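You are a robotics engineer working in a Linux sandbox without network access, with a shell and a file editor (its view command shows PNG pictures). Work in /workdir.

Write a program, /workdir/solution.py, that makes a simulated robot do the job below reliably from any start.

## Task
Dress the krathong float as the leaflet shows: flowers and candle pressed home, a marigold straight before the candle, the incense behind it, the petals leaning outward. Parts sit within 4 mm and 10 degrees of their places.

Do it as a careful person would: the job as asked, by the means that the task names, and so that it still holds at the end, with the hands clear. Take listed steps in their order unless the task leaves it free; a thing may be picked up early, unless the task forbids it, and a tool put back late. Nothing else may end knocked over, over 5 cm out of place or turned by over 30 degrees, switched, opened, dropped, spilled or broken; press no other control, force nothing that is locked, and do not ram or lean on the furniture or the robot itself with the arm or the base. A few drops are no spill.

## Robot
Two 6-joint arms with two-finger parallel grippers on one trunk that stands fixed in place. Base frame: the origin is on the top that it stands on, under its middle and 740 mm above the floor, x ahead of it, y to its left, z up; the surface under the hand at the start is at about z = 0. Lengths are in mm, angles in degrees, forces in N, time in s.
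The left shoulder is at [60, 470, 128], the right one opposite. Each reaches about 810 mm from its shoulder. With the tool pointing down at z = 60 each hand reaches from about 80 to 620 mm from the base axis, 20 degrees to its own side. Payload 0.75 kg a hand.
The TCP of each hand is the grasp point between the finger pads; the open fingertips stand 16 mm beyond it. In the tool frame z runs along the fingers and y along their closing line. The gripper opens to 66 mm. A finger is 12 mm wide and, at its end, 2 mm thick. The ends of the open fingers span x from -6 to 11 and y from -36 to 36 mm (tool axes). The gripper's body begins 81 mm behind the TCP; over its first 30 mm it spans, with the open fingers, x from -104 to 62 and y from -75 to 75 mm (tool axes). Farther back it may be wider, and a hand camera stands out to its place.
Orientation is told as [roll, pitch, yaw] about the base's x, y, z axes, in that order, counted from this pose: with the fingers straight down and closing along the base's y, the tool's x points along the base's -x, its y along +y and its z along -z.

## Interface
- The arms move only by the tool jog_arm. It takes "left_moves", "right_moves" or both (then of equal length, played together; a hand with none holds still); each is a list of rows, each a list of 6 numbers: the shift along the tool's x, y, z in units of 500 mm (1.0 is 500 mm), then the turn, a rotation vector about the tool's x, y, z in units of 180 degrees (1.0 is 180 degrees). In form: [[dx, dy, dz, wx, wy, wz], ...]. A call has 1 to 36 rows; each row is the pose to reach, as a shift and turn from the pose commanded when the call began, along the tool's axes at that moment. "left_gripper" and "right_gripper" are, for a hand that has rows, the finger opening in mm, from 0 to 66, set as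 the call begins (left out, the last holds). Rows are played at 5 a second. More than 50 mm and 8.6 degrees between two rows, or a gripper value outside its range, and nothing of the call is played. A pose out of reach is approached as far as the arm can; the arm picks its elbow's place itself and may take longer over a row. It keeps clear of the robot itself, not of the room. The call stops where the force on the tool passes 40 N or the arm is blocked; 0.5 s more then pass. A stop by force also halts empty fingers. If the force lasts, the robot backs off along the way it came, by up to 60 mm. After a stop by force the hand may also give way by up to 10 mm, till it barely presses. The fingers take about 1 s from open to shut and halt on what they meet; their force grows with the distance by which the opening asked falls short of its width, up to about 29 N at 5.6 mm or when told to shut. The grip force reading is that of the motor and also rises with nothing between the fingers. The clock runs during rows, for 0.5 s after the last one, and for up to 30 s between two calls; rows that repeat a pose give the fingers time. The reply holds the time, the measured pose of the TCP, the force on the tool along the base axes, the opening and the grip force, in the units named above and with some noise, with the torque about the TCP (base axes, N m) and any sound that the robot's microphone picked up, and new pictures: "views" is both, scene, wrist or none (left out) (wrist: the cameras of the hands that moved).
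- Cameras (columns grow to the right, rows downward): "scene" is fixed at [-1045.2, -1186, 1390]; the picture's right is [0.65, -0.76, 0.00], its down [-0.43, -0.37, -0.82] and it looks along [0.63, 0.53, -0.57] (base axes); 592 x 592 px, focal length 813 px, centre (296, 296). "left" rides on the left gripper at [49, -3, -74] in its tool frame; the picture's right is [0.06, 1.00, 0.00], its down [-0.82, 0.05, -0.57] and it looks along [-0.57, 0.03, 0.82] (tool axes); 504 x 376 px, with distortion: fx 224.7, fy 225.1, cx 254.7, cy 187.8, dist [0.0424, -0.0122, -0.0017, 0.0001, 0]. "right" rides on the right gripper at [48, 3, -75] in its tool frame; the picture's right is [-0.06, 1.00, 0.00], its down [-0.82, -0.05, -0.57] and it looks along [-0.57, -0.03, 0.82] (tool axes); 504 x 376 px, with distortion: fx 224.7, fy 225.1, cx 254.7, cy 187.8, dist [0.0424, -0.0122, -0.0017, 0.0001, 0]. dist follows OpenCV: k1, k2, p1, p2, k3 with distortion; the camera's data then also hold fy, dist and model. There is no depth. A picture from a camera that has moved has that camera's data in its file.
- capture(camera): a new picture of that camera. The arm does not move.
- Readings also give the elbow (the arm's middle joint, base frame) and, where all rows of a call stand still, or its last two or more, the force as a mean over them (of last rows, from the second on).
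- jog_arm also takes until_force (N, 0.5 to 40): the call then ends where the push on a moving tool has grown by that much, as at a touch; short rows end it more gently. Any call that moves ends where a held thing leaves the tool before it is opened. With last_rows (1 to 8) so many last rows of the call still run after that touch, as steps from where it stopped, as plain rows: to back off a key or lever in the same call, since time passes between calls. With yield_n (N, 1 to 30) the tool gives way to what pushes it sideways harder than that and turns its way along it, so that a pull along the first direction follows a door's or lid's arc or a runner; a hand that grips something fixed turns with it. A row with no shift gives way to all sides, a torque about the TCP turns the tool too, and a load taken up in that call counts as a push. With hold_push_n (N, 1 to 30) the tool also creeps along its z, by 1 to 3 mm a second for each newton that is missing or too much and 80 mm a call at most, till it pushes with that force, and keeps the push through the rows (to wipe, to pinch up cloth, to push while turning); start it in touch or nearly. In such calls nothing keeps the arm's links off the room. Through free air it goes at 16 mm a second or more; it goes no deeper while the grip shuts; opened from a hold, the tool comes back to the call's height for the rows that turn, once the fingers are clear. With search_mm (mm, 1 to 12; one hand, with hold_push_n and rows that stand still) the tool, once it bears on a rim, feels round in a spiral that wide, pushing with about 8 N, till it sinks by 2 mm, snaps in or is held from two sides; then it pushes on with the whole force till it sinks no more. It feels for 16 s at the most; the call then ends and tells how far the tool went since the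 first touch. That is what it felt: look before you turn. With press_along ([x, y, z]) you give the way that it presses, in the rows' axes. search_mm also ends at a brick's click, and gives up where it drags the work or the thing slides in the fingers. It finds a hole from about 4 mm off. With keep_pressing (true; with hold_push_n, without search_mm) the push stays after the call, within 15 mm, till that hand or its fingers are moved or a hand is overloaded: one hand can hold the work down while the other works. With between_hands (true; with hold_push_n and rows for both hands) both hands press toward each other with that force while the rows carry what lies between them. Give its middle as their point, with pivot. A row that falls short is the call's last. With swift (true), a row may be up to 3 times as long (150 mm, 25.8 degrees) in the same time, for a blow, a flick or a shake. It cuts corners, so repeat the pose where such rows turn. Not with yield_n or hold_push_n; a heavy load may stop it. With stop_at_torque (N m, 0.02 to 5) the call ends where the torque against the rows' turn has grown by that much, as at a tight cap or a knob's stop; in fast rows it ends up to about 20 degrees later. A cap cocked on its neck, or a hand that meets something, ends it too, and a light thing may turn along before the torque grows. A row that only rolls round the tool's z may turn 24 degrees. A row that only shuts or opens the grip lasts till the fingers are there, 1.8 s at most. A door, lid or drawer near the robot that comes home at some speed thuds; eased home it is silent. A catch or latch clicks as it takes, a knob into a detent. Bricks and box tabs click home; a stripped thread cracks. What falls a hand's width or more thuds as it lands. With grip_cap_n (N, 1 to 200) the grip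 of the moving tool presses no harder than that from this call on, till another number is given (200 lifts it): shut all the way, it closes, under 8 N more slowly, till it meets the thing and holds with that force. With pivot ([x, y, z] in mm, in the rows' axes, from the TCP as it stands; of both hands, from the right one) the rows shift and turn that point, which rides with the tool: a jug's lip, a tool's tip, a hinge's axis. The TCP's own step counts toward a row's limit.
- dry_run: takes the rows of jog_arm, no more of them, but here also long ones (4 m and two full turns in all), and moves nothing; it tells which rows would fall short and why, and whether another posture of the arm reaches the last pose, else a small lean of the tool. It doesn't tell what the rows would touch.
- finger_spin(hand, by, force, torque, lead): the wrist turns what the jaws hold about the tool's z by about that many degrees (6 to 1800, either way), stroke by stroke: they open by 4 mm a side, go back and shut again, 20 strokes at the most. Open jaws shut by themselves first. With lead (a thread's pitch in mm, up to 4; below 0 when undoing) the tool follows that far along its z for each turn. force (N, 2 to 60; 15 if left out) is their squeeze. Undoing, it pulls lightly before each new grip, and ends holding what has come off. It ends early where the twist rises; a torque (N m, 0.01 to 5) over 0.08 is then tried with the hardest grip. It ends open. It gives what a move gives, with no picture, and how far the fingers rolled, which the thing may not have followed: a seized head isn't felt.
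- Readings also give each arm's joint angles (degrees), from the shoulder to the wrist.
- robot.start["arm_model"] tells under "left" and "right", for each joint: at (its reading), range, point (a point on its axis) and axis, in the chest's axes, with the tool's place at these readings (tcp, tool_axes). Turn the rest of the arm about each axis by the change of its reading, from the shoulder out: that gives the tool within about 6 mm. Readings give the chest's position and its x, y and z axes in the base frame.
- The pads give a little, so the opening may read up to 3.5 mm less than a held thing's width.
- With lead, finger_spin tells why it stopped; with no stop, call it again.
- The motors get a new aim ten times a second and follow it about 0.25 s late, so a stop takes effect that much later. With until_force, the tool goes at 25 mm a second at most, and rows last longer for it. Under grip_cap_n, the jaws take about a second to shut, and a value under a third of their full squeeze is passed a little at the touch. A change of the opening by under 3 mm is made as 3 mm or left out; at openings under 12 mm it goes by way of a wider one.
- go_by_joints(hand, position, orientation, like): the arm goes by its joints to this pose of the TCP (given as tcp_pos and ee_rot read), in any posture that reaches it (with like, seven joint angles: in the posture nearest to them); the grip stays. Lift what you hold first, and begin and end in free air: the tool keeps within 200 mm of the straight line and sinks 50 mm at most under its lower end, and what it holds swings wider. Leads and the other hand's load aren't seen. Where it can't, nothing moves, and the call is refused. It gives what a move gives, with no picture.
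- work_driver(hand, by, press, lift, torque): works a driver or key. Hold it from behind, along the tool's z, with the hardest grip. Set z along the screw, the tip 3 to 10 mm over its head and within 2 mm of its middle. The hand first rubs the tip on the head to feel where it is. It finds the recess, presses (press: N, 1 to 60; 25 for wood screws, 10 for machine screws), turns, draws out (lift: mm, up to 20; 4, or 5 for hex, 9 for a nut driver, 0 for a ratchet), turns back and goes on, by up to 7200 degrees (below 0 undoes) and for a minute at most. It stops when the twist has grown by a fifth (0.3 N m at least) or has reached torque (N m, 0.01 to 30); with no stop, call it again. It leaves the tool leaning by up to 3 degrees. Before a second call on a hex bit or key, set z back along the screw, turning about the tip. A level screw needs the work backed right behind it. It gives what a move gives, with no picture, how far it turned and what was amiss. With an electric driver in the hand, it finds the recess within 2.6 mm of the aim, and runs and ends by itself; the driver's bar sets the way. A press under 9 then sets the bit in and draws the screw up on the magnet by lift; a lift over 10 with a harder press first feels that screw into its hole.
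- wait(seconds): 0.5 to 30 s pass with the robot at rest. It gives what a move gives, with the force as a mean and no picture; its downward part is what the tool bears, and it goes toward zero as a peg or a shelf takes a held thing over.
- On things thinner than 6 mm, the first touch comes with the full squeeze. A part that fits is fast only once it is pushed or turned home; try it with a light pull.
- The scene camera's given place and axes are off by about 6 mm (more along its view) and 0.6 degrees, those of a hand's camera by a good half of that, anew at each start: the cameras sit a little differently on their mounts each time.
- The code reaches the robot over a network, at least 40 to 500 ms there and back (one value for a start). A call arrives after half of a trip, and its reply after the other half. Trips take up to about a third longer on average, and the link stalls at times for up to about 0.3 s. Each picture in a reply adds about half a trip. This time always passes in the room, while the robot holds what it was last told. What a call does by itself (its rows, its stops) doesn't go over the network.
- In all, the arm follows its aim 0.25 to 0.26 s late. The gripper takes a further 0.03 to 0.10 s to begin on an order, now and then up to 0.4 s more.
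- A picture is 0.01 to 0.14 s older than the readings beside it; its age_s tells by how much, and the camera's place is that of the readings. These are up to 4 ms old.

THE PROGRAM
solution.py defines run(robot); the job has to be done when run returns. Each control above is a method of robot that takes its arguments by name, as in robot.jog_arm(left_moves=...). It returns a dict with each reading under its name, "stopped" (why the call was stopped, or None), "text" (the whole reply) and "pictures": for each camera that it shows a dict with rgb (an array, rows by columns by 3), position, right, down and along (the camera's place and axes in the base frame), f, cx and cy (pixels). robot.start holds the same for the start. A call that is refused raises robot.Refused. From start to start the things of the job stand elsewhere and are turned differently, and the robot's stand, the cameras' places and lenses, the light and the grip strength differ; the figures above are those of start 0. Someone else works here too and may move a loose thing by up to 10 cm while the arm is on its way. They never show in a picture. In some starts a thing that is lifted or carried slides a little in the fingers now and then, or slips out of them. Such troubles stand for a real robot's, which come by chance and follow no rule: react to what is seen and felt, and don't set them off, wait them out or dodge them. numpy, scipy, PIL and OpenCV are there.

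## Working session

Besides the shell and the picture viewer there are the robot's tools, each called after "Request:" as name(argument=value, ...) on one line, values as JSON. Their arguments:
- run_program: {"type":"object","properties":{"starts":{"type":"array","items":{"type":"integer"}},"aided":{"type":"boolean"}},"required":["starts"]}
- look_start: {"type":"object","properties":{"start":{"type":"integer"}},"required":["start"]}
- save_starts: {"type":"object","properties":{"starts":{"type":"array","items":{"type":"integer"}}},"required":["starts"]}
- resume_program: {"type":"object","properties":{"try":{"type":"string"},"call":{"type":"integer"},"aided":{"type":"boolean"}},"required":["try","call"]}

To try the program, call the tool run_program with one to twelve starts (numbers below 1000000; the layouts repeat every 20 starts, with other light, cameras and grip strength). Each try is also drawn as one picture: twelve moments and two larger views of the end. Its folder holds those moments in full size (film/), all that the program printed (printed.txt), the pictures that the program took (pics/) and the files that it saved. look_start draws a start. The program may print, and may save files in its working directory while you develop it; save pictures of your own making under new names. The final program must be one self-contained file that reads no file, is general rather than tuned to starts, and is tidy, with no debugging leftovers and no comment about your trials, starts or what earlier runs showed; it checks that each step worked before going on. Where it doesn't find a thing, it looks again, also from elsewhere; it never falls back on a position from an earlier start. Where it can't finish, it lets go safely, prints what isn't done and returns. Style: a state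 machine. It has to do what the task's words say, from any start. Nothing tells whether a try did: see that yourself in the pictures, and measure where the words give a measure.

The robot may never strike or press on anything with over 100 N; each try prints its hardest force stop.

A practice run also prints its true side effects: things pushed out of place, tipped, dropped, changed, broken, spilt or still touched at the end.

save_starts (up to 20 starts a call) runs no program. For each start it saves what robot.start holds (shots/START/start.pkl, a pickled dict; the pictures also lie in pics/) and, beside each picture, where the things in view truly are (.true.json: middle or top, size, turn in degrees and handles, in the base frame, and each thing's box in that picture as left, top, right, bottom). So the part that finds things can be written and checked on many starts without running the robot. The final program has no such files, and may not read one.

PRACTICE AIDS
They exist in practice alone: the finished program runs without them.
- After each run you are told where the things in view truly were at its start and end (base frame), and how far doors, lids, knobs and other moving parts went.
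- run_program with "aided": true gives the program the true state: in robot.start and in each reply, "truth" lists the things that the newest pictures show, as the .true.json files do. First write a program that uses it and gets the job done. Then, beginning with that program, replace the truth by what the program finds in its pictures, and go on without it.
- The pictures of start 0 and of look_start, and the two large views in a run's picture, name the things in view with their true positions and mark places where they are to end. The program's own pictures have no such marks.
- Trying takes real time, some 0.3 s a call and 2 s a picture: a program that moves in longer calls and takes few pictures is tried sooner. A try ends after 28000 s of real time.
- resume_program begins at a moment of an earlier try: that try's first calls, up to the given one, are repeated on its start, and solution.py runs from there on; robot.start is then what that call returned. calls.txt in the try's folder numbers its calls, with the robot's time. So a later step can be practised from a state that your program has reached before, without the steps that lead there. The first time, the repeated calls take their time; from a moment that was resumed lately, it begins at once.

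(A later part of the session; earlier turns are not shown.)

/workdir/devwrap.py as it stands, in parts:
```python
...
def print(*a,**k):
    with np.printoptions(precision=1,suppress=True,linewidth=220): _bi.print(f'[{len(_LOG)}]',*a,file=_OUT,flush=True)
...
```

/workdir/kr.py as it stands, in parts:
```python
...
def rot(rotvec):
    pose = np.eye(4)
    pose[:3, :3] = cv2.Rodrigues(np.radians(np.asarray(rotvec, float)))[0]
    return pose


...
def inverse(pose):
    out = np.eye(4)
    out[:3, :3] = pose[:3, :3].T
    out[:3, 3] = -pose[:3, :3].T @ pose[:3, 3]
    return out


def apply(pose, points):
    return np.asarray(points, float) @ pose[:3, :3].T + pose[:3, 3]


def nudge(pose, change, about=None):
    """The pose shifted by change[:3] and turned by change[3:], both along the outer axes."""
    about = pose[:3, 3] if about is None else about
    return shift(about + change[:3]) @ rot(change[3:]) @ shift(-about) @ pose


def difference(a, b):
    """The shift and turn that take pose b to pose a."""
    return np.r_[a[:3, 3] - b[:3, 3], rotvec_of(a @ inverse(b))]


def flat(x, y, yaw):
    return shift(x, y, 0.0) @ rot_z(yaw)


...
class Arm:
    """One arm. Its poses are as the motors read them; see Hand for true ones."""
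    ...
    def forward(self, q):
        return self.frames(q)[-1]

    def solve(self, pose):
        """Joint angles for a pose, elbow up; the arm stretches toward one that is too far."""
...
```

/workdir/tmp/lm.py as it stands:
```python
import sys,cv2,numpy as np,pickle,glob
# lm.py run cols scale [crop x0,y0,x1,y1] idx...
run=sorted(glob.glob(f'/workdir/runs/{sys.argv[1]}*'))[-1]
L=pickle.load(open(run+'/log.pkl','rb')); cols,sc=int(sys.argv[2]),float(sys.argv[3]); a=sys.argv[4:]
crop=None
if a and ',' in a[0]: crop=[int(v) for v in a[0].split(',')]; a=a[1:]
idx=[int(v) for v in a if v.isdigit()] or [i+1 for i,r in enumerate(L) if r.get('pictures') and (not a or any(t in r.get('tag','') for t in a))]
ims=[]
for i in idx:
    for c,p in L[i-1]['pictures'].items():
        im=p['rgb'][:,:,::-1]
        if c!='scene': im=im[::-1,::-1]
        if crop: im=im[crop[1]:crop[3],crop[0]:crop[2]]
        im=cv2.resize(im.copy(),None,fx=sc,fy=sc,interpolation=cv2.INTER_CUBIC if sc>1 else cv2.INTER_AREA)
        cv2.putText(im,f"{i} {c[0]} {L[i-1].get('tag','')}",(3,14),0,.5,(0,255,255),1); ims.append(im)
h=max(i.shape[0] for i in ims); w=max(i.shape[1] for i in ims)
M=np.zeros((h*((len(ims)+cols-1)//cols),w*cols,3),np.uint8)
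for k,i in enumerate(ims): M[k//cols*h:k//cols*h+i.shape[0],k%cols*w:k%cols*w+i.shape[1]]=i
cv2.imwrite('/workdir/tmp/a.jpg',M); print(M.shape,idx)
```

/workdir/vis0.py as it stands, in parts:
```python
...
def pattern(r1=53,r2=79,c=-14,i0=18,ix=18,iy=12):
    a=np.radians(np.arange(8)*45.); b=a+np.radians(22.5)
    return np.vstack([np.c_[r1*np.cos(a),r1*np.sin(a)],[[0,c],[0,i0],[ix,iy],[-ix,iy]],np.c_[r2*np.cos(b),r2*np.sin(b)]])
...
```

```bash
cd /workdir; cat > tmp/an_survey3.py <<'EOF'
import sys,pickle,numpy as np
sys.path.insert(0,'/workdir')
from kr import *
import vis0
np.set_printoptions(precision=1,suppress=True,linewidth=220)
P=np.c_[vis0.pattern(53,79.3,-13,19,18,12),np.full(20,36.)]
out=pickle.load(open('tmp/survey.pkl','rb'))
st=pickle.load(open(f'runs/011_start1/start.pkl','rb'))
class R: start=st
model=lambda a,d,x:a.forward(d['q']+x[:6])@inverse(a.forward(d['q']))@d['read']
for (s,side),D in out.items():
    if s not in (3,6): continue
    a=Arm(R,side); a.shoulder=D[0]['shoulder']
    for d in D:
        Tc=np.eye(4); Tc[:3,:3]=d['Rc']; Tc[:3,3]=d['C']; d['M']=inverse(d['read'])@Tc
    def cams(x): return [model(a,d,x[6:])@nudge(d['M'],x[:6]) for d in D]
    def res(x):
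        o=[]
        for d,T in zip(D,cams(x)):
            t=d['t']; W=apply(flat(*(t['centre'][:2]+x[12:14]),t['yaw']+x[14]),P[d['J']]); c=apply(inverse(T),W)
            o.append(((c[:,:2]/c[:,2:]-d['n'])*d['f']+[0.47,0.17]).ravel())
        return np.r_[np.concatenate(o),x[:6]/[5,3,5,.3,.3,.3]*0.5,x[6:]/5*.5]
    r=least_squares(res,np.zeros(15),loss='cauchy',f_scale=.5); print(s,side,r.x)
    for d,T in zip(D,cams(r.x)):
        Tp=np.eye(4); Tp[:3,:3]=(rot(d['x'][3:])[:3,:3]@d['Rc']); Tp[:3,3]=d['C']+d['x'][:3]
        Mi=inverse(nudge(d['M'],r.x[:6])); Tt=Tp@Mi; Tm=T@Mi
        print('   ',d['i'],d['t']['centre'][:2],d['t']['yaw'],d['q'].round(0),difference(Tt,Tm),a.solve(Tt)-a.solve(Tm))
EOF
python3 tmp/an_survey3.py
```

```text
3 right [-1.2 -0.3 -2.1 -0.2  0.3 -0.   0.1  0.7 -1.1  0.6  0.6 -4.4  0.5  1.5  1.1]
    6 [201.0, 23.0] 131.0 [ 68.  20.  66.   3.  90. -94.] [-0.1 -2.5 -1.6  0.5  0.4 -1.4] [-0.3 -0.8  1.7  0.5 -1.2  1.1]
    7 [201.0, 23.0] 131.0 [  66.   21.   67.    4.   89. -137.] [-1.4 -2.5 -0.9  0.5  0.3 -1.6] [-0.1 -1.1  1.8  0.4 -1.3  1.4]
    8 [201.0, 23.0] 131.0 [  63.    4.   92.    2.   76. -136.] [-0.9  1.  -1.4  0.5  0.6 -0.8] [-0.2 -0.   0.3  0.7 -0.5  0.5]
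    9 [201.0, 23.0] 131.0 [  48.    7.   92.   33.   84. -112.] [-2.7 -1.4 -2.8  0.2  0.2 -0.7] [ 0.  -0.7  1.5  0.4 -1.1  0.1]
    10 [201.0, 23.0] 131.0 [  57.    9.   90.   24.   77. -101.] [-1.8 -2.8 -1.8  0.5  1.2 -0.9] [-0.5 -0.6  1.6  1.3 -0.7 -0.1]
    11 [201.0, 23.0] 131.0 [ 59.   6.  83.   6.  88. -93.] [-2.8 -1.2 -4.1  1.   1.  -1.1] [-0.4 -0.8  2.   1.4 -1.6  0.5]
    13 [201.0, 23.0] 131.0 [ 64.  30.  73.  14.  81. -90.] [ 0.3 -4.1  0.7  0.4  0.1 -1.3] [-0.4 -1.2  2.   0.3 -1.3  0.5]
    15 [201.0, 23.0] 131.0 [ 71.  27.  66.   7.  86. -72.] [ 1.1 -2.6 -1.2  0.7  1.2 -0.9] [-0.7 -0.8  1.6  1.3 -1.1 -0. ]
    17 [201.0, 23.0] 131.0 [ 67.  15.  93.  24.  61. -50.] [-0.  -1.1 -1.6  0.7  0.5 -0.5] [-0.3 -0.4  1.1  1.  -1.  -0.6]
    19 [201.0, 23.0] 131.0 [ 70. -12. 114.  25.  60. -48.] [-0.5  0.7 -2.8  0.6  0.6 -1.2] [-0.1 -0.2  1.1  0.8 -1.5  0.3]
    20 [201.0, 23.0] 131.0 [70. 16. 76. -7. 86.  2.] [-0.9 -4.9 -2.4  1.   0.4 -0.6] [-0.4 -1.5  2.7  0.7 -1.9  0.4]
    21 [201.0, 23.0] 131.0 [ 77.   2. 100. -10.  51.   2.] [ 2.2 -2.6 -2.   0.5  0.6 -1.3] [-0.5 -0.4  0.9  0.3 -0.8  1. ]
    22 [201.0, 23.0] 131.0 [ 68. -11. 109.  -1.  62.  12.] [-0.2 -1.6 -4.3  1.1 -0.1 -0.8] [-0.1 -0.8  1.8  0.1 -2.1  0.7]
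    23 [201.0, 23.0] 131.0 [65. 14. 74. 12. 91. 20.] [-1.5 -4.9 -2.6  0.8 -0.4 -1.3] [-0.1 -1.9  3.3 -0.  -2.5  0.7]
    24 [201.0, 23.0] 131.0 [61. -3. 99. -1. 64. 21.] [-2.2 -2.7 -3.3  0.6  0.5 -1. ] [-0.1 -0.7  1.5  0.5 -1.1  0.9]
    25 [201.0, 23.0] 131.0 [66. 18. 74. 10. 86. 26.] [ 0.1 -5.1 -1.6  0.6 -0.2 -1.2] [-0.3 -1.6  2.7  0.  -1.9  0.6]
    26 [201.0, 23.0] 131.0 [64. 12. 77.  7. 86. 32.] [-2.  -3.  -3.   0.5  0.  -0.9] [-0.  -1.2  2.2  0.2 -1.7  0.6]
    28 [201.0, 23.0] 131.0 [76. 18. 82. -9. 69. 61.] [-0.6 -3.2 -2.   0.7 -0.1 -1. ] [ 0.  -0.9  1.9 -0.2 -1.5  1.3]
    30 [201.0, 23.0] 131.0 [ 76. -10. 108.  -2.  75.  68.] [-0.8 -0.3 -3.4  0.6 -0.2 -0.7] [ 0.2 -0.4  1.1 -0.1 -1.4  1. ]
    32 [201.0, 23.0] 131.0 [81. 26. 66. -0. 78. 83.] [ 0.  -5.8 -0.1  0.5  0.2 -1. ] [-0.2 -1.6  2.7  0.1 -1.5  0.9]
    34 [201.0, 23.0] 131.0 [ 79.  38.  56. -11.  83. 124.] [ 0.3 -2.8 -0.9  0.6  0.3 -1. ] [-0.2 -1.   1.9  0.3 -1.3  1.1]
3 left [-0.9 -2.7 -7.7 -0.1  0.3 -0.  -0.4  1.8 -1.6  0.5  0.8  3.3  0.8 -3.6 -0.3]
    41 [201.0, 23.0] 131.0 [ -74.   14.   96.   -2.   66. -135.] [-0.7  3.7  0.2 -0.7 -0.7 -0.3] [-0.2 -1.2  1.7  0.5 -1.4 -0. ]
    43 [201.0, 23.0] 131.0 [ -79.   10.   81.   -7.   90. -103.] [-2.1  6.2 -2.6 -1.2 -0.5  0.4] [-0.2 -2.2  3.5  0.3 -2.6 -0.4]
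    44 [201.0, 23.0] 131.0 [-74.  10.  86.  -1.  85. -92.] [-2.7  5.1 -1.5 -1.1  0.   0.4] [-0.  -1.8  2.7 -0.3 -2.  -0.4]
    45 [201.0, 23.0] 131.0 [-77.  -2. 100.  12.  68. -80.] [-0.8  4.7 -3.4 -0.7 -0.1  0.2] [ 0.  -1.2  2.2  0.2 -1.7 -0.6]
    46 [201.0, 23.0] 131.0 [-74. -16. 116.  19.  59. -50.] [-0.2  3.9 -4.9 -1.2  0.   0. ] [ 0.4 -1.2  2.3 -0.1 -2.2 -0.4]
    48 [201.0, 23.0] 131.0 [-70.  25.  71.   3.  87. -30.] [-1.5  7.3  0.  -1.2 -0.7  0.1] [ 0.  -2.6  4.2  0.2 -2.9 -0.3]
    50 [201.0, 23.0] 131.0 [-67.  31.  70.   6.  90. -25.] [-1.4  5.   2.1 -1.1 -0.1  0.1] [ 0.2 -2.   2.8 -0.3 -1.9 -0.1]
    52 [201.0, 23.0] 131.0 [-71. -16. 118.   0.  43.   3.] [ 0.2  3.2 -4.5 -0.7  0.1  0. ] [ 0.4 -0.6  1.7 -0.6 -1.7  0.6]
    54 [201.0, 23.0] 131.0 [-78.  12.  91.   2.  62.   6.] [ 0.9  7.3 -0.9 -1.5  0.3  0. ] [ 0.6 -2.1  3.4 -0.8 -2.8  0.7]
    56 [201.0, 23.0] 131.0 [-68.   9.  97.   3.  58.  13.] [-1.   3.6 -0.8 -0.8  0.1  0. ] [ 0.2 -1.   1.7 -0.5 -1.4  0.3]
    60 [201.0, 23.0] 131.0 [-76.  10.  92.  -0.  65.  39.] [ 0.   4.3 -1.6 -0.7  0.9  0.4] [ 0.6 -1.   1.7 -1.1 -1.2  0.4]
    62 [201.0, 23.0] 131.0 [-61.   9. 108. -30.  38.  48.] [-1.5  3.1 -1.  -0.6 -0.4 -0.2] [ 0.  -0.7  1.5 -0.9 -1.2  1.5]
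    64 [201.0, 23.0] 131.0 [-67. -17. 121. -22.  55.  56.] [ 0.5  1.4 -4.6 -0.6  0.3  0.3] [ 0.4 -0.3  1.4 -1.  -1.4  1. ]
    67 [201.0, 23.0] 131.0 [-65.  14.  99. -23.  56.  72.] [-0.8  6.9 -0.5 -0.6  0.2  0.7] [ 0.4 -1.4  2.4 -0.8 -1.3  0.6]
    69 [201.0, 23.0] 131.0 [-63.   3.  87. -12.  95.  88.] [-1.8  3.2 -4.3 -0.5  0.   0.4] [ 0.1 -1.   2.1 -0.2 -1.5  0. ]
    70 [201.0, 23.0] 131.0 [-64.   8.  85.   0.  92. 104.] [-2.6  6.  -1.8 -0.3 -0.   0.4] [ 0.1 -1.4  2.2 -0.1 -1.1 -0.4]
    72 [201.0, 23.0] 131.0 [-61.  26.  67. -15.  86. 129.] [-2.2  4.1  1.   0.2 -0.9  0.3] [-0.3 -1.3  1.9  0.8 -0.9 -0.5]
    74 [201.0, 23.0] 131.0 [-70.  43.  50.  -8. 108. 133.] [-0.7  4.   0.9 -0.5 -0.3  0.4] [ 0.1 -1.9  3.1  0.1 -1.9 -0.1]
6 right [-0.  -3.   4.8 -0.4 -0.3  0.  -1.  -0.3  0.   4.2 -1.3  1.3  1.5  5.8  0.7]
    6 [344.0, 40.0] 107.0 [  50.   23.   65.    2.   86. -115.] [-3.4 -5.9  0.4 -0.  -0.1 -0.9] [-0.1 -1.6  2.5 -0.2 -1.   0.7]
    7 [344.0, 40.0] 107.0 [  49.   24.   65.    3.   84. -137.] [-3.5 -6.2  0.2  0.1 -0.1 -0.9] [-0.1 -1.8  2.7 -0.1 -1.2  0.6]
    8 [344.0, 40.0] 107.0 [  43.   30.   52.    8.  103. -135.] [-3.7 -6.5  0.7  0.  -0.3 -0.9] [-0.2 -2.3  3.7 -0.2 -1.7  0.3]
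    9 [344.0, 40.0] 107.0 [ 46.  30.  48.   6. 100. -92.] [-1.9 -5.   1.1 -0.4  0.2 -0.7] [-0.2 -1.1  1.6 -0.2 -0.2  0.4]
    11 [344.0, 40.0] 107.0 [ 52.  56.  25.  14. 102. -83.] [-0.4 -2.6  7.8  0.7 -1.2 -0.9] [ 0.  -4.1  6.4 -0.7 -3.7 -0.3]
    12 [344.0, 40.0] 107.0 [ 55.  12.  88.  19.  74. -82.] [-2.  -4.2  0.9 -0.3  0.1 -0.7] [-0.  -0.9  1.  -0.2 -0.1  0.7]
    14 [344.0, 40.0] 107.0 [ 68.  21.  69.   1.  84. -58.] [-2.3 -3.4  1.3 -0.4  0.1 -0.8] [ 0.2 -0.6  0.7 -0.2  0.3  1. ]
    15 [344.0, 40.0] 107.0 [ 66.  31.  52.   0. 100. -52.] [-2.7 -3.1  0.5 -0.4 -0.3 -0.8] [ 0.3 -0.9  1.3 -0.4 -0.3  1. ]
    17 [344.0, 40.0] 107.0 [ 62.  10.  83.   5.  76. -16.] [-1.8 -4.9  1.4 -0.3  0.3 -0.7] [-0.1 -0.9  0.9 -0.   0.3  0.6]
    18 [344.0, 40.0] 107.0 [52. 12. 82.  2. 72. -8.] [-2.7 -5.2 -0.1 -0.3  0.2 -0.8] [-0.1 -1.   1.3 -0.2 -0.1  0.7]
    19 [344.0, 40.0] 107.0 [51.  6. 90.  0. 65.  8.] [-1.9 -5.3  0.5 -0.4  0.4 -0.7] [-0.2 -0.7  0.8 -0.2  0.5  0.6]
    20 [344.0, 40.0] 107.0 [ 67.  -7. 109.  -6.  48.  19.] [-2.6 -4.6  0.3 -0.2  0.2 -0.7] [ 0.3 -0.9  0.8 -0.5  0.4  1.3]
    22 [344.0, 40.0] 107.0 [ 70.  44.  44. -12.  87.  33.] [-0.8 -5.3  0.9 -0.2  0.6 -0.8] [-0.2 -1.1  1.9  0.4 -0.2  0.6]
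    23 [344.0, 40.0] 107.0 [ 64.   4.  90. -12.  72.  43.] [-1.4 -4.6  0.1 -0.1  0.3 -0.6] [-0.2 -0.7  0.8  0.1  0.1  0.5]
    25 [344.0, 40.0] 107.0 [62. 34. 55. -8. 79. 59.] [-1.5 -5.5  0.1 -0.3  0.2 -0.7] [-0.1 -1.1  1.8 -0.1 -0.2  0.7]
    27 [344.0, 40.0] 107.0 [ 80.  19.  75. -28.  66.  60.] [-0.7 -4.4  1.1 -0.1  0.4 -0.8] [-0.  -0.6  0.6  0.1  0.5  0.6]
    28 [344.0, 40.0] 107.0 [ 67.  -3. 104. -26.  61.  63.] [-2.3 -4.5  0.5 -0.2  0.3 -0.8] [ 0.1 -0.6  0.5  0.   0.7  0.7]
    29 [344.0, 40.0] 107.0 [ 79.  39.  37. -25.  99.  74.] [-0.6 -5.6  0.9  0.1  0.4 -0.8] [-0.2 -1.7  2.7  0.4 -0.7  1. ]
    31 [344.0, 40.0] 107.0 [66. 42. 37. -0. 90. 83.] [-0.1 -5.   0.4 -0.1  0.5 -0.8] [-0.3 -1.5  2.7  0.3 -0.9  0.5]
    33 [344.0, 40.0] 107.0 [ 75.  25.  58. -12.  89. 115.] [-1.2 -4.2  0.4  0.1  0.3 -0.7] [-0.1 -1.   1.5  0.3 -0.4  0.7]
6 left [-1.7  0.9  0.6  0.2 -0.3 -0.   1.5  0.3 -0.1 -2.   2.5 -2.8 -1.8  2.5  1.1]
    41 [344.0, 40.0] 107.0 [-56.  29.  64.  -1.  87. -94.] [ 2.6 -2.   0.5 -0.3  0.3 -1.1] [ 0.3  0.7 -1.3 -0.3  0.5  1.4]
    43 [344.0, 40.0] 107.0 [-65.  27.  74.  11.  72. -75.] [ 2.3 -2.   0.3 -0.3  0.5 -1.1] [ 0.4  0.4 -0.7 -0.7  0.   1.7]
    45 [344.0, 40.0] 107.0 [-69.  29.  71.  24.  71. -53.] [ 1.8 -1.8 -0.2 -0.2  0.  -1.3] [ 0.2  0.  -0.  -0.2 -0.8  1.3]
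    47 [344.0, 40.0] 107.0 [-58.  -1. 104.  23.  58. -41.] [ 4.6 -3.2  0.4  0.1  0.1 -1.1] [ 0.5  0.8 -1.1 -0.6 -0.1  2. ]
    48 [344.0, 40.0] 107.0 [-68.  12.  77.   1.  72. -37.] [ 1.6 -0.9  0.1  0.   0.1 -1.1] [ 0.3  0.3 -0.5 -0.5  0.2  1.5]
    52 [344.0, 40.0] 107.0 [-61.  19.  80.   3.  66.   6.] [ 1.7 -1.6 -0.1 -0.1  0.1 -1.1] [ 0.3  0.5 -0.7 -0.5  0.2  1.5]
    56 [344.0, 40.0] 107.0 [-53.   9. 101. -25.  50.  39.] [ 2.6 -1.6  0.3  0.1  0.2 -1.1] [ 0.4  0.9 -1.3 -0.3  1.2  1.2]
    58 [344.0, 40.0] 107.0 [-56.   3.  94.  -1.  72.  44.] [ 3.4 -1.9  0.4  0.2  0.2 -1. ] [ 0.4  0.8 -1.2 -0.2  0.7  1.4]
    63 [344.0, 40.0] 107.0 [-49.  22.  86. -22.  60.  71.] [ 1.5 -1.9  0.  -0.1 -0.  -0.9] [ 0.1  0.6 -0.9 -0.2  0.6  0.9]
    66 [344.0, 40.0] 107.0 [-63.  -3.  94.   4.  86.  75.] [ 3.5  0.3  0.6  0.1 -0.1 -1.1] [ 0.5  0.3 -0.4  0.1  0.2  1.6]
    68 [344.0, 40.0] 107.0 [-40.  26.  66. -17. 106. 125.] [ 3.8 -2.5  0.   0.1 -0.2 -1.1] [-0.2  1.3 -2.1  0.4  1.   0.7]
```

```bash
cd /workdir; python3 - <<'EOF'
import pickle,numpy as np
for s in range(20):
    st=pickle.load(open(f'shots/{s}/start.pkl','rb'))
    print(s,[(c,p['rgb'].shape[:2],round(p['f'],1),p.get('model'),np.round(p.get('dist',[0]),3).tolist()) for c,p in st['pictures'].items() if c!='scene'])
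EOF
python3 tmp/lm.py 011_start3 3 1 6 16 22 37 46 75 ; ls runs/011_start3 runs/010_start10; python3 - <<'EOF'
import pickle
for run in ('005','006','007','008','009','010'):
    L=pickle.load(open(f'/workdir/runs/{run}_start10/log.pkl','rb')); print(run,[(i+1,r.get('tag')) for i,r in enumerate(L) if r.get('pictures')])
EOF
```

```text
0 [('right', (376, 504), 224.7, 'radial', [0.042, -0.012, -0.002, 0.0, 0.0]), ('left', (376, 504), 224.7, 'radial', [0.042, -0.012, -0.002, 0.0, 0.0])]
1 [('right', (376, 504), 224.7, 'radial', [0.042, -0.012, -0.002, 0.0, 0.0]), ('left', (376, 504), 224.7, 'radial', [0.042, -0.012, -0.002, 0.0, 0.0])]
2 [('right', (376, 504), 224.7, 'radial', [0.042, -0.012, -0.002, 0.0, 0.0]), ('left', (376, 504), 224.7, 'radial', [0.042, -0.012, -0.002, 0.0, 0.0])]
3 [('right', (376, 504), 224.7, 'radial', [0.042, -0.012, -0.002, 0.0, 0.0]), ('left', (376, 504), 224.7, 'radial', [0.042, -0.012, -0.002, 0.0, 0.0])]
4 [('right', (376, 504), 224.7, 'radial', [0.042, -0.012, -0.002, 0.0, 0.0]), ('left', (376, 504), 224.7, 'radial', [0.042, -0.012, -0.002, 0.0, 0.0])]
5 [('right', (376, 504), 224.7, 'radial', [0.042, -0.012, -0.002, 0.0, 0.0]), ('left', (376, 504), 224.7, 'radial', [0.042, -0.012, -0.002, 0.0, 0.0])]
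6 [('right', (376, 504), 224.7, 'radial', [0.042, -0.012, -0.002, 0.0, 0.0]), ('left', (376, 504), 224.7, 'radial', [0.042, -0.012, -0.002, 0.0, 0.0])]
7 [('right', (376, 504), 224.7, 'radial', [0.042, -0.012, -0.002, 0.0, 0.0]), ('left', (376, 504), 224.7, 'radial', [0.042, -0.012, -0.002, 0.0, 0.0])]
8 [('right', (376, 504), 224.7, 'radial', [0.042, -0.012, -0.002, 0.0, 0.0]), ('left', (376, 504), 224.7, 'radial', [0.042, -0.012, -0.002, 0.0, 0.0])]
9 [('right', (376, 504), 224.7, 'radial', [0.042, -0.012, -0.002, 0.0, 0.0]), ('left', (376, 504), 224.7, 'radial', [0.042, -0.012, -0.002, 0.0, 0.0])]
10 [('right', (376, 504), 224.7, 'radial', [0.042, -0.012, -0.002, 0.0, 0.0]), ('left', (376, 504), 224.7, 'radial', [0.042, -0.012, -0.002, 0.0, 0.0])]
11 [('right', (376, 504), 224.7, 'radial', [0.042, -0.012, -0.002, 0.0, 0.0]), ('left', (376, 504), 224.7, 'radial', [0.042, -0.012, -0.002, 0.0, 0.0])]
12 [('right', (376, 504), 224.7, 'radial', [0.042, -0.012, -0.002, 0.0, 0.0]), ('left', (376, 504), 224.7, 'radial', [0.042, -0.012, -0.002, 0.0, 0.0])]
13 [('right', (376, 504), 224.7, 'radial', [0.042, -0.012, -0.002, 0.0, 0.0]), ('left', (376, 504), 224.7, 'radial', [0.042, -0.012, -0.002, 0.0, 0.0])]
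14 [('right', (376, 504), 224.7, 'radial', [0.042, -0.012, -0.002, 0.0, 0.0]), ('left', (376, 504), 224.7, 'radial', [0.042, -0.012, -0.002, 0.0, 0.0])]
15 [('right', (376, 504), 224.7, 'radial', [0.042, -0.012, -0.002, 0.0, 0.0]), ('left', (376, 504), 224.7, 'radial', [0.042, -0.012, -0.002, 0.0, 0.0])]
16 [('right', (376, 504), 224.7, 'radial', [0.042, -0.012, -0.002, 0.0, 0.0]), ('left', (376, 504), 224.7, 'radial', [0.042, -0.012, -0.002, 0.0, 0.0])]
17 [('right', (376, 504), 224.7, 'radial', [0.042, -0.012, -0.002, 0.0, 0.0]), ('left', (376, 504), 224.7, 'radial', [0.042, -0.012, -0.002, 0.0, 0.0])]
18 [('right', (376, 504), 224.7, 'radial', [0.042, -0.012, -0.002, 0.0, 0.0]), ('left', (376, 504), 224.7, 'radial', [0.042, -0.012, -0.002, 0.0, 0.0])]
19 [('right', (376, 504), 224.7, 'radial', [0.042, -0.012, -0.002, 0.0, 0.0]), ('left', (376, 504), 224.7, 'radial', [0.042, -0.012, -0.002, 0.0, 0.0])]
(752, 1512, 3) [6, 16, 22, 37, 46, 75]
runs/010_start10:
calls.txt
film
film.png
log.pkl
notes.txt
pics
printed.txt
solution.py

runs/011_start3:
calls.txt
film
film.png
log.pkl
notes.txt
pics
printed.txt
solution.py
start.pkl
005 [(3, ''), (8, 'above'), (10, 'around'), (11, 'shut'), (12, 'lifted'), (20, 'held'), (21, 'base'), (27, 'held'), (28, 'held'), (32, 'down'), (36, 'down'), (40, 'down'), (44, 'down'), (48, 'down'), (50, 'pressed'), (52, 'open'), (53, ''), (54, 'end')]
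006 [(35, ''), (102, 'held'), (104, 'down'), (105, 'down'), (106, 'down'), (107, 'down'), (108, 'down'), (109, 'down'), (110, 'down'), (111, 'down'), (112, 'down'), (113, 'down'), (114, 'down'), (115, 'pressed'), (119, 'end')]
007 [(7, ''), (79, '')]
008 [(3, 'gripper'), (5, 'gripper'), (20, ''), (25, ''), (27, ''), (28, ''), (32, 'hover'), (33, ''), (43, ''), (44, ''), (49, ''), (51, ''), (52, ''), (57, 'hover'), (58, ''), (68, '')]
009 [(5, ''), (10, ''), (12, '')]
010 [(5, ''), (10, ''), (12, ''), (20, 'hover'), (21, 'hover'), (26, 'in'), (27, 'in'), (36, ''), (37, 'left'), (39, ''), (44, ''), (46, ''), (54, 'hover'), (55, 'hover'), (62, 'hover'), (66, 'in'), (67, 'in'), (69, ''), (70, 'left'), (72, ''), (73, ''), (76, ''), (77, 'shut'), (78, ''), (79, 'petal'), (80, ''), (81, 'petal'), (82, ''), (83, 'petal')]
```

View /workdir/tmp/a.jpg

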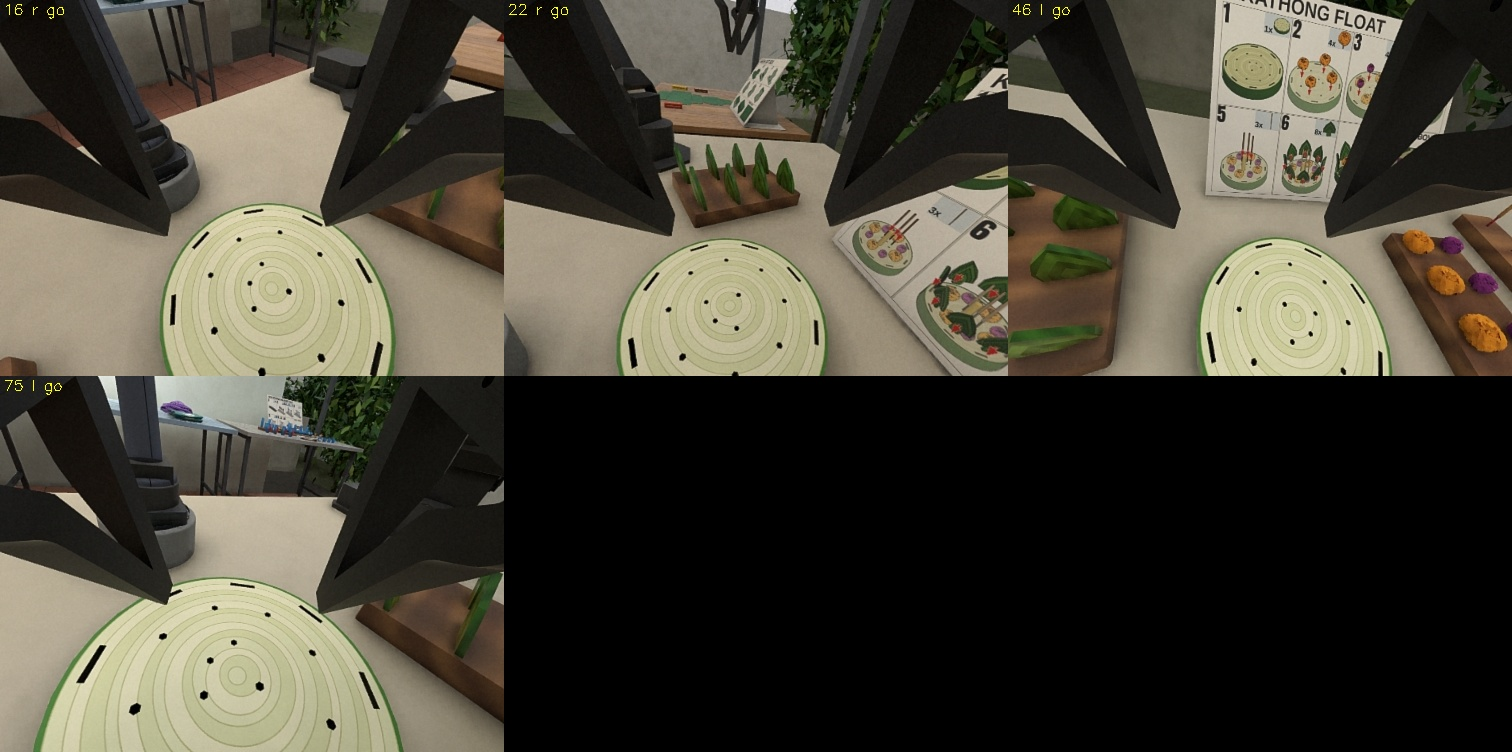

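```bash
cd /workdir; cat > tmp/an_survey4.py <<'EOF'
import sys,pickle,numpy as np
sys.path.insert(0,'/workdir')
from kr import *
import vis0
np.set_printoptions(precision=3,suppress=True,linewidth=220)
P=np.c_[vis0.pattern(53,79.3,-13,19,18,12),np.full(20,36.)]
out=pickle.load(open('tmp/survey.pkl','rb'))
for (s,side),D in out.items():
    obj=[P[d['J']]*[1,1,0] for d in D]; img=[d['n']*224.7+[254.7,187.8] for d in D]
    obj=[o[d['J']<12].astype(np.float32) for o,d in zip(obj,D)]; img=[o[d['J']<12].astype(np.float32) for o,d in zip(img,D)]
    k=[i for i,o in enumerate(obj) if len(o)>=8]; obj=[obj[i] for i in k]; img=[img[i] for i in k]
    K0=np.array([[224.7,0,254.7],[0,224.7,187.8],[0,0,1]])
    fl=cv2.CALIB_USE_INTRINSIC_GUESS|cv2.CALIB_FIX_K2|cv2.CALIB_FIX_K3|cv2.CALIB_ZERO_TANGENT_DIST|cv2.CALIB_FIX_ASPECT_RATIO
    r0=cv2.calibrateCamera(obj,img,(504,376),K0.copy(),np.zeros(5),flags=fl|cv2.CALIB_FIX_K1|cv2.CALIB_FIX_FOCAL_LENGTH|cv2.CALIB_FIX_PRINCIPAL_POINT)
    r=cv2.calibrateCameraExtended(obj,img,(504,376),K0.copy(),np.zeros(5),flags=fl)
    print(s,side,len(obj),'rms %.3f -> %.3f'%(r0[0],r[0]),r[1][[0,0,1],[0,2,2]],r[2].ravel()[0].round(4),r[5].ravel()[[1,2,3,4]])
EOF
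python3 tmp/an_survey4.py; python3 tmp/lm.py 010_start10 3 1 5 12 20 54 73 76 77 78 82 
```

```text
1 right 20 rms 0.081 -> 0.081 [223.779 254.507 186.847] -0.0006 [0.557 0.159 0.598 0.001]
1 left 17 rms 0.073 -> 0.069 [224.254 254.216 187.022] -0.0001 [0.381 0.103 0.421 0.001]
3 right 20 rms 0.064 -> 0.062 [224.499 254.447 186.941] 0.0002 [0.388 0.103 0.371 0.001]
3 left 18 rms 0.066 -> 0.060 [224.615 254.223 187.405] 0.0003 [0.294 0.073 0.28  0.001]
6 right 19 rms 0.064 -> 0.063 [224.61  254.349 187.54 ] 0.0015 [0.553 0.152 0.629 0.001]
6 left 9 rms 0.065 -> 0.057 [224.285 254.249 187.327] 0.0004 [0.406 0.094 0.39  0.001]
9 right 18 rms 0.068 -> 0.065 [224.144 254.215 187.147] -0.0008 [0.413 0.108 0.406 0.001]
9 left 14 rms 0.071 -> 0.065 [224.877 254.288 187.717] -0.0006 [0.39  0.088 0.406 0.001]
(1128, 1512, 3) [5, 12, 20, 54, 73, 76, 77, 78, 82]
```

View /workdir/tmp/a.jpg

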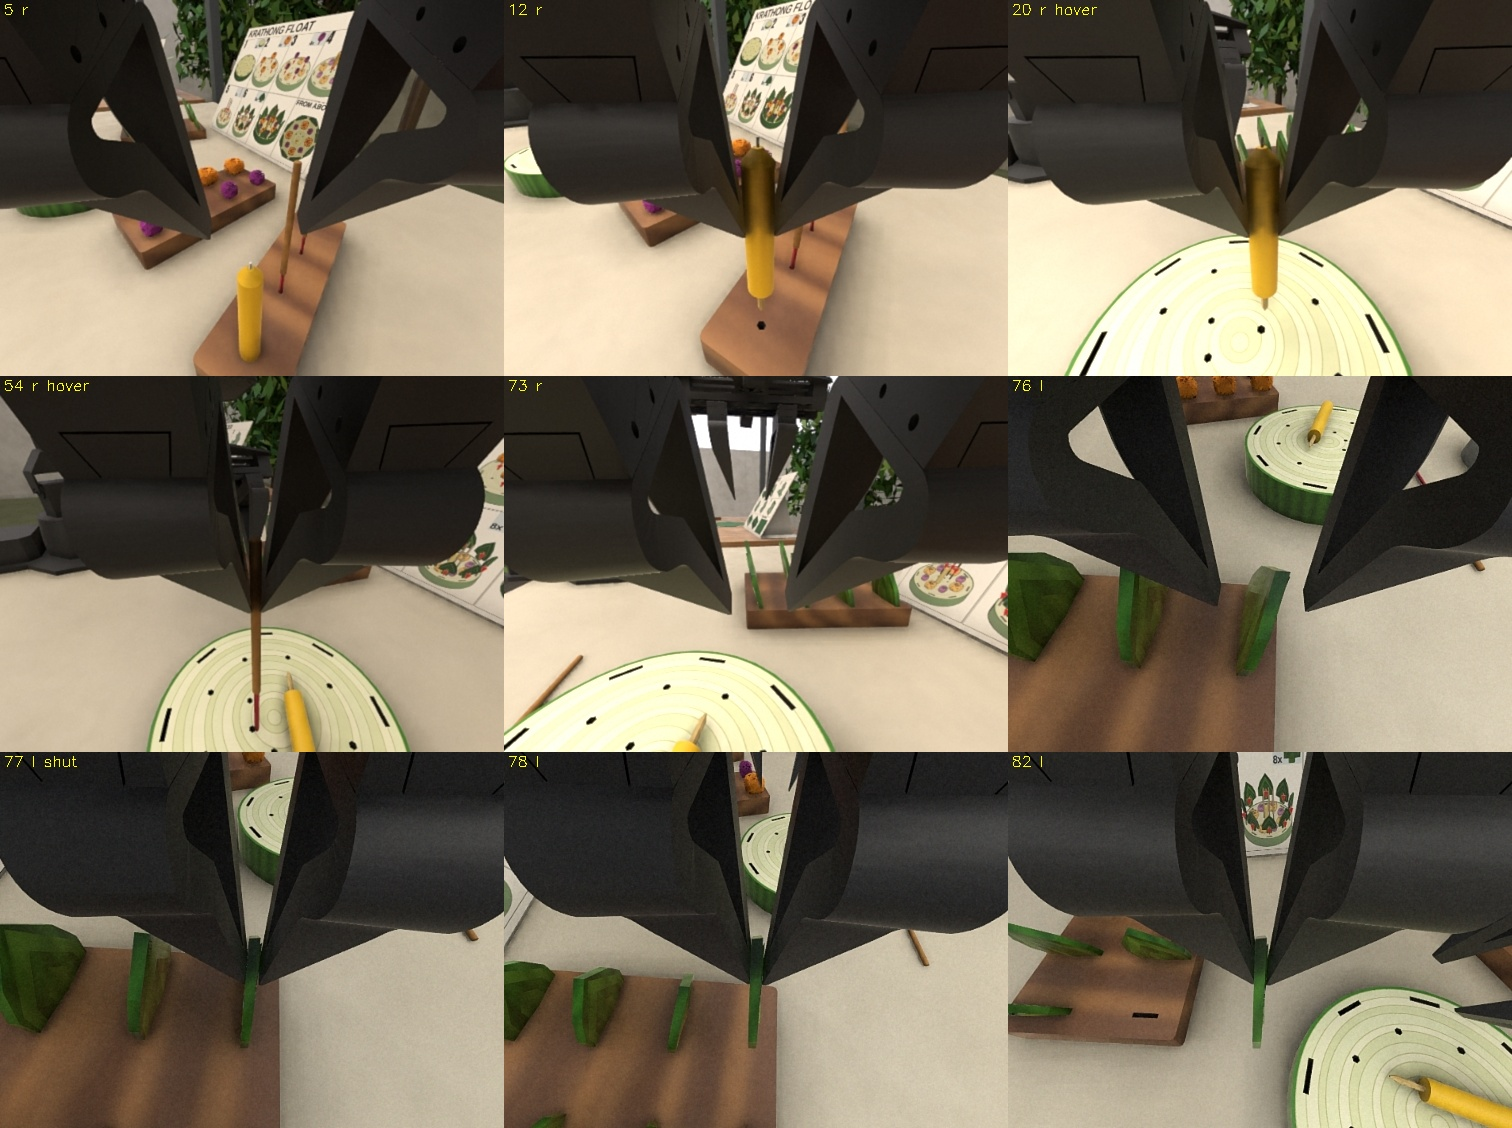

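```bash
cd /workdir; cat > tmp/an_survey5.py <<'EOF'
import sys,pickle,numpy as np
sys.path.insert(0,'/workdir')
from kr import *
import vis0
np.set_printoptions(precision=2,suppress=True,linewidth=220)
P=np.c_[vis0.pattern(53,79.3,-13,19,18,12),np.full(20,36.)]
out=pickle.load(open('tmp/survey.pkl','rb'))
st=pickle.load(open(f'runs/011_start1/start.pkl','rb'))
class R: start=st
def model(a,d,x):
    return a.forward(d['q']+x[:6])@inverse(a.forward(d['q']))@d['read']
for (s,side),D in out.items():
    a=Arm(R,side); a.shoulder=D[0]['shoulder']
    D=[d for d in D if (d['J']<12).sum()>=8]
    for d in D:
        k=d['J']<12; d['J']=d['J'][k]; d['n']=d['n'][k]+0.5/224.7
        Tc=np.eye(4); Tc[:3,:3]=d['Rc']; Tc[:3,3]=d['C']; d['M']=inverse(d['read'])@Tc
        t=d['t']; d['W']=W=apply(flat(*t['centre'][:2],t['yaw']),P[d['J']])
        def r1(x): c=apply(inverse(nudge(Tc,x)),W); return ((c[:,:2]/c[:,2:]-d['n'])*224.7).ravel()
        r=least_squares(r1,d['x']); d['T']=nudge(Tc,r.x); d['rms']=np.sqrt(np.mean(r.fun**2))
    M=D[0]['M']
    def cams(x): return [model(a,d,x[6:])@nudge(M,x[:6]) for d in D]
    def res(x):
        o=[]
        for d,T in zip(D,cams(x)):
            t=d['t']; W=apply(flat(*(t['centre'][:2]+x[12:14]),t['yaw']+x[14]),P[d['J']]); c=apply(inverse(T),W)
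            o.append(((c[:,:2]/c[:,2:]-d['n'])*d['f']).ravel())
        return np.r_[np.concatenate(o),x[:6]/[5,3,5,.3,.3,.3]*2,x[6:12]/5*.5,x[12:]*20]
    r=least_squares(res,np.zeros(15),loss='soft_l1',f_scale=.5); print(s,side,r.x[:12],np.sqrt(np.mean(r.fun[:-15]**2)).round(2))
    E=[]
    for d,T in zip(D,cams(r.x)):
        Mi=inverse(nudge(M,r.x[:6])); Tt=d['T']@Mi; Tm=T@Mi; E.append(difference(Tt,Tm))
        if (s,side) in((3,'right'),(6,'right')): print('   ',d['i'],d['q'].round(0),round(d['rms'],2),E[-1])
    print('  sd',np.std(E,0))
EOF
python3 tmp/an_survey5.py
```

```text
1 right [-1.44  0.16 -0.58  0.04  0.01 -0.   -0.51  0.12 -0.01  0.53  1.    3.48] 0.37
  sd [0.46 0.4  0.42 0.12 0.13 0.07]
1 left [ 6.19  1.29 -8.92 -0.01  0.48 -0.01  0.27  0.74 -0.74  0.18  1.44  3.08] 0.29
  sd [0.39 0.37 0.7  0.17 0.18 0.09]
3 right [ 0.36  0.81 -2.55  0.26  0.04 -0.01 -0.12  1.25 -1.92  0.75  1.61 -3.76] 1.32
    6 [ 68.  20.  66.   3.  90. -94.] 0.05 [-0.98 -1.29 -3.59  0.85 -0.04 -0.66]
    7 [  66.   21.   67.    4.   89. -137.] 0.03 [-2.26 -1.36 -2.8   0.8  -0.47 -0.96]
    8 [  63.    4.   92.    2.   76. -136.] 0.04 [-2.13  1.16 -4.08  0.88 -0.28 -0.09]
    9 [  48.    7.   92.   33.   84. -112.] 0.05 [-4.99 -0.5  -4.98  0.4  -0.81 -0.46]
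    10 [  57.    9.   90.   24.   77. -101.] 0.05 [-3.87 -1.69 -3.3   0.65  0.14 -0.58]
    11 [ 59.   6.  83.   6.  88. -93.] 0.05 [-4.4   0.03 -7.25  1.32  0.21 -0.52]
    13 [ 64.  30.  73.  14.  81. -90.] 0.04 [-1.29 -3.06 -0.5   0.78 -0.39 -0.62]
    15 [ 71.  27.  66.   7.  86. -72.] 0.04 [-0.37 -1.21 -2.15  0.88  0.38 -0.25]
    17 [ 67.  15.  93.  24.  61. -50.] 0.04 [-0.94  0.17 -2.22  0.76 -0.41 -0.09]
    19 [ 70. -12. 114.  25.  60. -48.] 0.04 [-0.63  1.56 -5.23  0.98 -0.08 -0.62]
    20 [70. 16. 76. -7. 86.  2.] 0.05 [-0.73 -3.83 -3.91  1.41  0.23  0.19]
    21 [ 77.   2. 100. -10.  51.   2.] 0.04 [ 1.94 -1.6  -2.42  0.78  0.28 -0.27]
    22 [ 68. -11. 109.  -1.  62.  12.] 0.05 [-0.06 -0.14 -5.64  1.4  -0.44 -0.01]
    23 [65. 14. 74. 12. 91. 20.] 0.04 [-0.94 -4.34 -5.17  1.72 -0.54 -0.73]
    24 [61. -3. 99. -1. 64. 21.] 0.05 [-1.13 -2.23 -4.86  1.09  0.35 -0.06]
    25 [66. 18. 74. 10. 86. 26.] 0.05 [ 0.22 -4.19 -3.76  1.57 -0.42 -0.54]
    26 [64. 12. 77.  7. 86. 32.] 0.04 [-0.95 -2.23 -4.92  1.4  -0.05 -0.17]
    28 [76. 18. 82. -9. 69. 61.] 0.04 [ 0.68 -2.8  -2.33  1.59  0.08  0.13]
    32 [81. 26. 66. -0. 78. 83.] 0.05 [ 0.35 -5.41 -1.24  1.39 -0.22 -0.24]
    34 [ 79.  38.  56. -11.  83. 124.] 0.03 [ 0.71 -2.66 -1.52  1.39 -0.17  0.04]
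  sd [1.7  1.81 1.67 0.36 0.33 0.31]
3 left [ 0.68 -3.68 -5.   -0.12  0.22  0.   -0.19  0.7  -0.37  0.43  0.25  3.26] 1.22
  sd [1.32 1.72 1.1  0.45 0.38 0.27]
6 right [-1.11 -6.93  2.41 -0.92 -0.21  0.01 -1.01 -0.11  0.19  4.03 -0.81  1.85] 1.32
    6 [  50.   23.   65.    2.   86. -115.] 0.05 [-2.21 -6.17 -1.14  1.4  -0.62 -0.43]
    7 [  49.   24.   65.    3.   84. -137.] 0.04 [-1.49 -6.06 -0.94  1.36 -0.44 -0.37]
    8 [  43.   30.   52.    8.  103. -135.] 0.04 [-2.93 -7.04 -1.54  1.45 -0.65 -0.68]
    9 [ 46.  30.  48.   6. 100. -92.] 0.05 [-2.75 -5.72 -0.63  1.15 -0.8  -0.43]
    11 [ 52.  56.  25.  14. 102. -83.] 0.03 [-1.96 -2.66  7.09  2.25 -2.04 -0.96]
    12 [ 55.  12.  88.  19.  74. -82.] 0.04 [-3.79 -3.44 -0.61  1.1  -0.97 -0.78]
    14 [ 68.  21.  69.   1.  84. -58.] 0.04 [-4.28 -3.25 -0.86  1.13 -0.91 -0.44]
    15 [ 66.  31.  52.   0. 100. -52.] 0.04 [-4.53 -3.56 -0.61  1.   -1.08 -0.43]
    17 [ 62.  10.  83.   5.  76. -16.] 0.04 [-4.57 -1.36  0.43  0.43 -1.04 -0.59]
    18 [52. 12. 82.  2. 72. -8.] 0.05 [-3.88 -0.9   0.02  0.14 -0.95 -0.54]
    19 [51.  6. 90.  0. 65.  8.] 0.05 [-2.76 -0.32  0.61 -0.08 -0.73 -0.52]
    22 [ 70.  44.  44. -12.  87.  33.] 0.05 [-2.07 -0.29 -0.06 -0.04 -0.46 -0.35]
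    23 [ 64.   4.  90. -12.  72.  43.] 0.04 [-1.73  0.99 -0.17 -0.06 -0.38 -0.42]
    25 [62. 34. 55. -8. 79. 59.] 0.04 [-0.62 -0.39  0.63 -0.11 -0.01 -0.37]
    27 [ 80.  19.  75. -28.  66.  60.] 0.04 [-1.64  1.62  0.91 -0.16 -0.24 -0.57]
    28 [ 67.  -3. 104. -26.  61.  63.] 0.05 [-1.61  0.77  0.98 -0.23 -0.03 -0.42]
    29 [ 79.  39.  37. -25.  99.  74.] 0.05 [ 0.18  0.09  0.25 -0.08  0.22 -0.51]
    31 [66. 42. 37. -0. 90. 83.] 0.07 [ 0.75  0.37  1.01  0.01  0.23 -0.24]
    33 [ 75.  25.  58. -12.  89. 115.] 0.06 [ 1.34  0.29  0.69  0.28  0.58 -0.14]
  sd [1.67 2.66 1.76 0.72 0.59 0.18]
6 left [-2.06  0.03  2.67  0.07  0.15 -0.    1.66  0.03 -0.04 -2.09  2.01 -2.55] 0.45
  sd [1.51 0.97 0.29 0.09 0.16 0.07]
9 right [-2.16 -1.21  2.72 -0.01  0.03 -0.    0.24  0.04  0.09 -1.62  0.24 -5.29] 0.48
  sd [0.38 0.47 0.32 0.08 0.15 0.06]
9 left [-5.18 -1.27  3.06 -0.12  0.09  0.   -1.39  0.88 -1.03  3.66  0.25  1.12] 0.38
  sd [0.53 0.54 0.7  0.18 0.16 0.05]
```

```bash
cd /workdir
python3 - <<'EOF'
import pickle,numpy as np,cv2
ims=[]
for s in range(20):
    st=pickle.load(open(f'shots/{s}/start.pkl','rb'))
    im=st['pictures']['right' if s%2==0 else 'left']['rgb'][::-1,::-1,::-1]
    im=cv2.resize(im.copy(),None,fx=.62,fy=.62,interpolation=cv2.INTER_AREA); cv2.putText(im,str(s),(3,14),0,.5,(0,255,255),1); ims.append(im)
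cv2.imwrite('tmp/a.jpg',np.vstack([np.hstack(ims[i*5:i*5+5]) for i in range(4)]))
EOF
```

```text
(no output)
```

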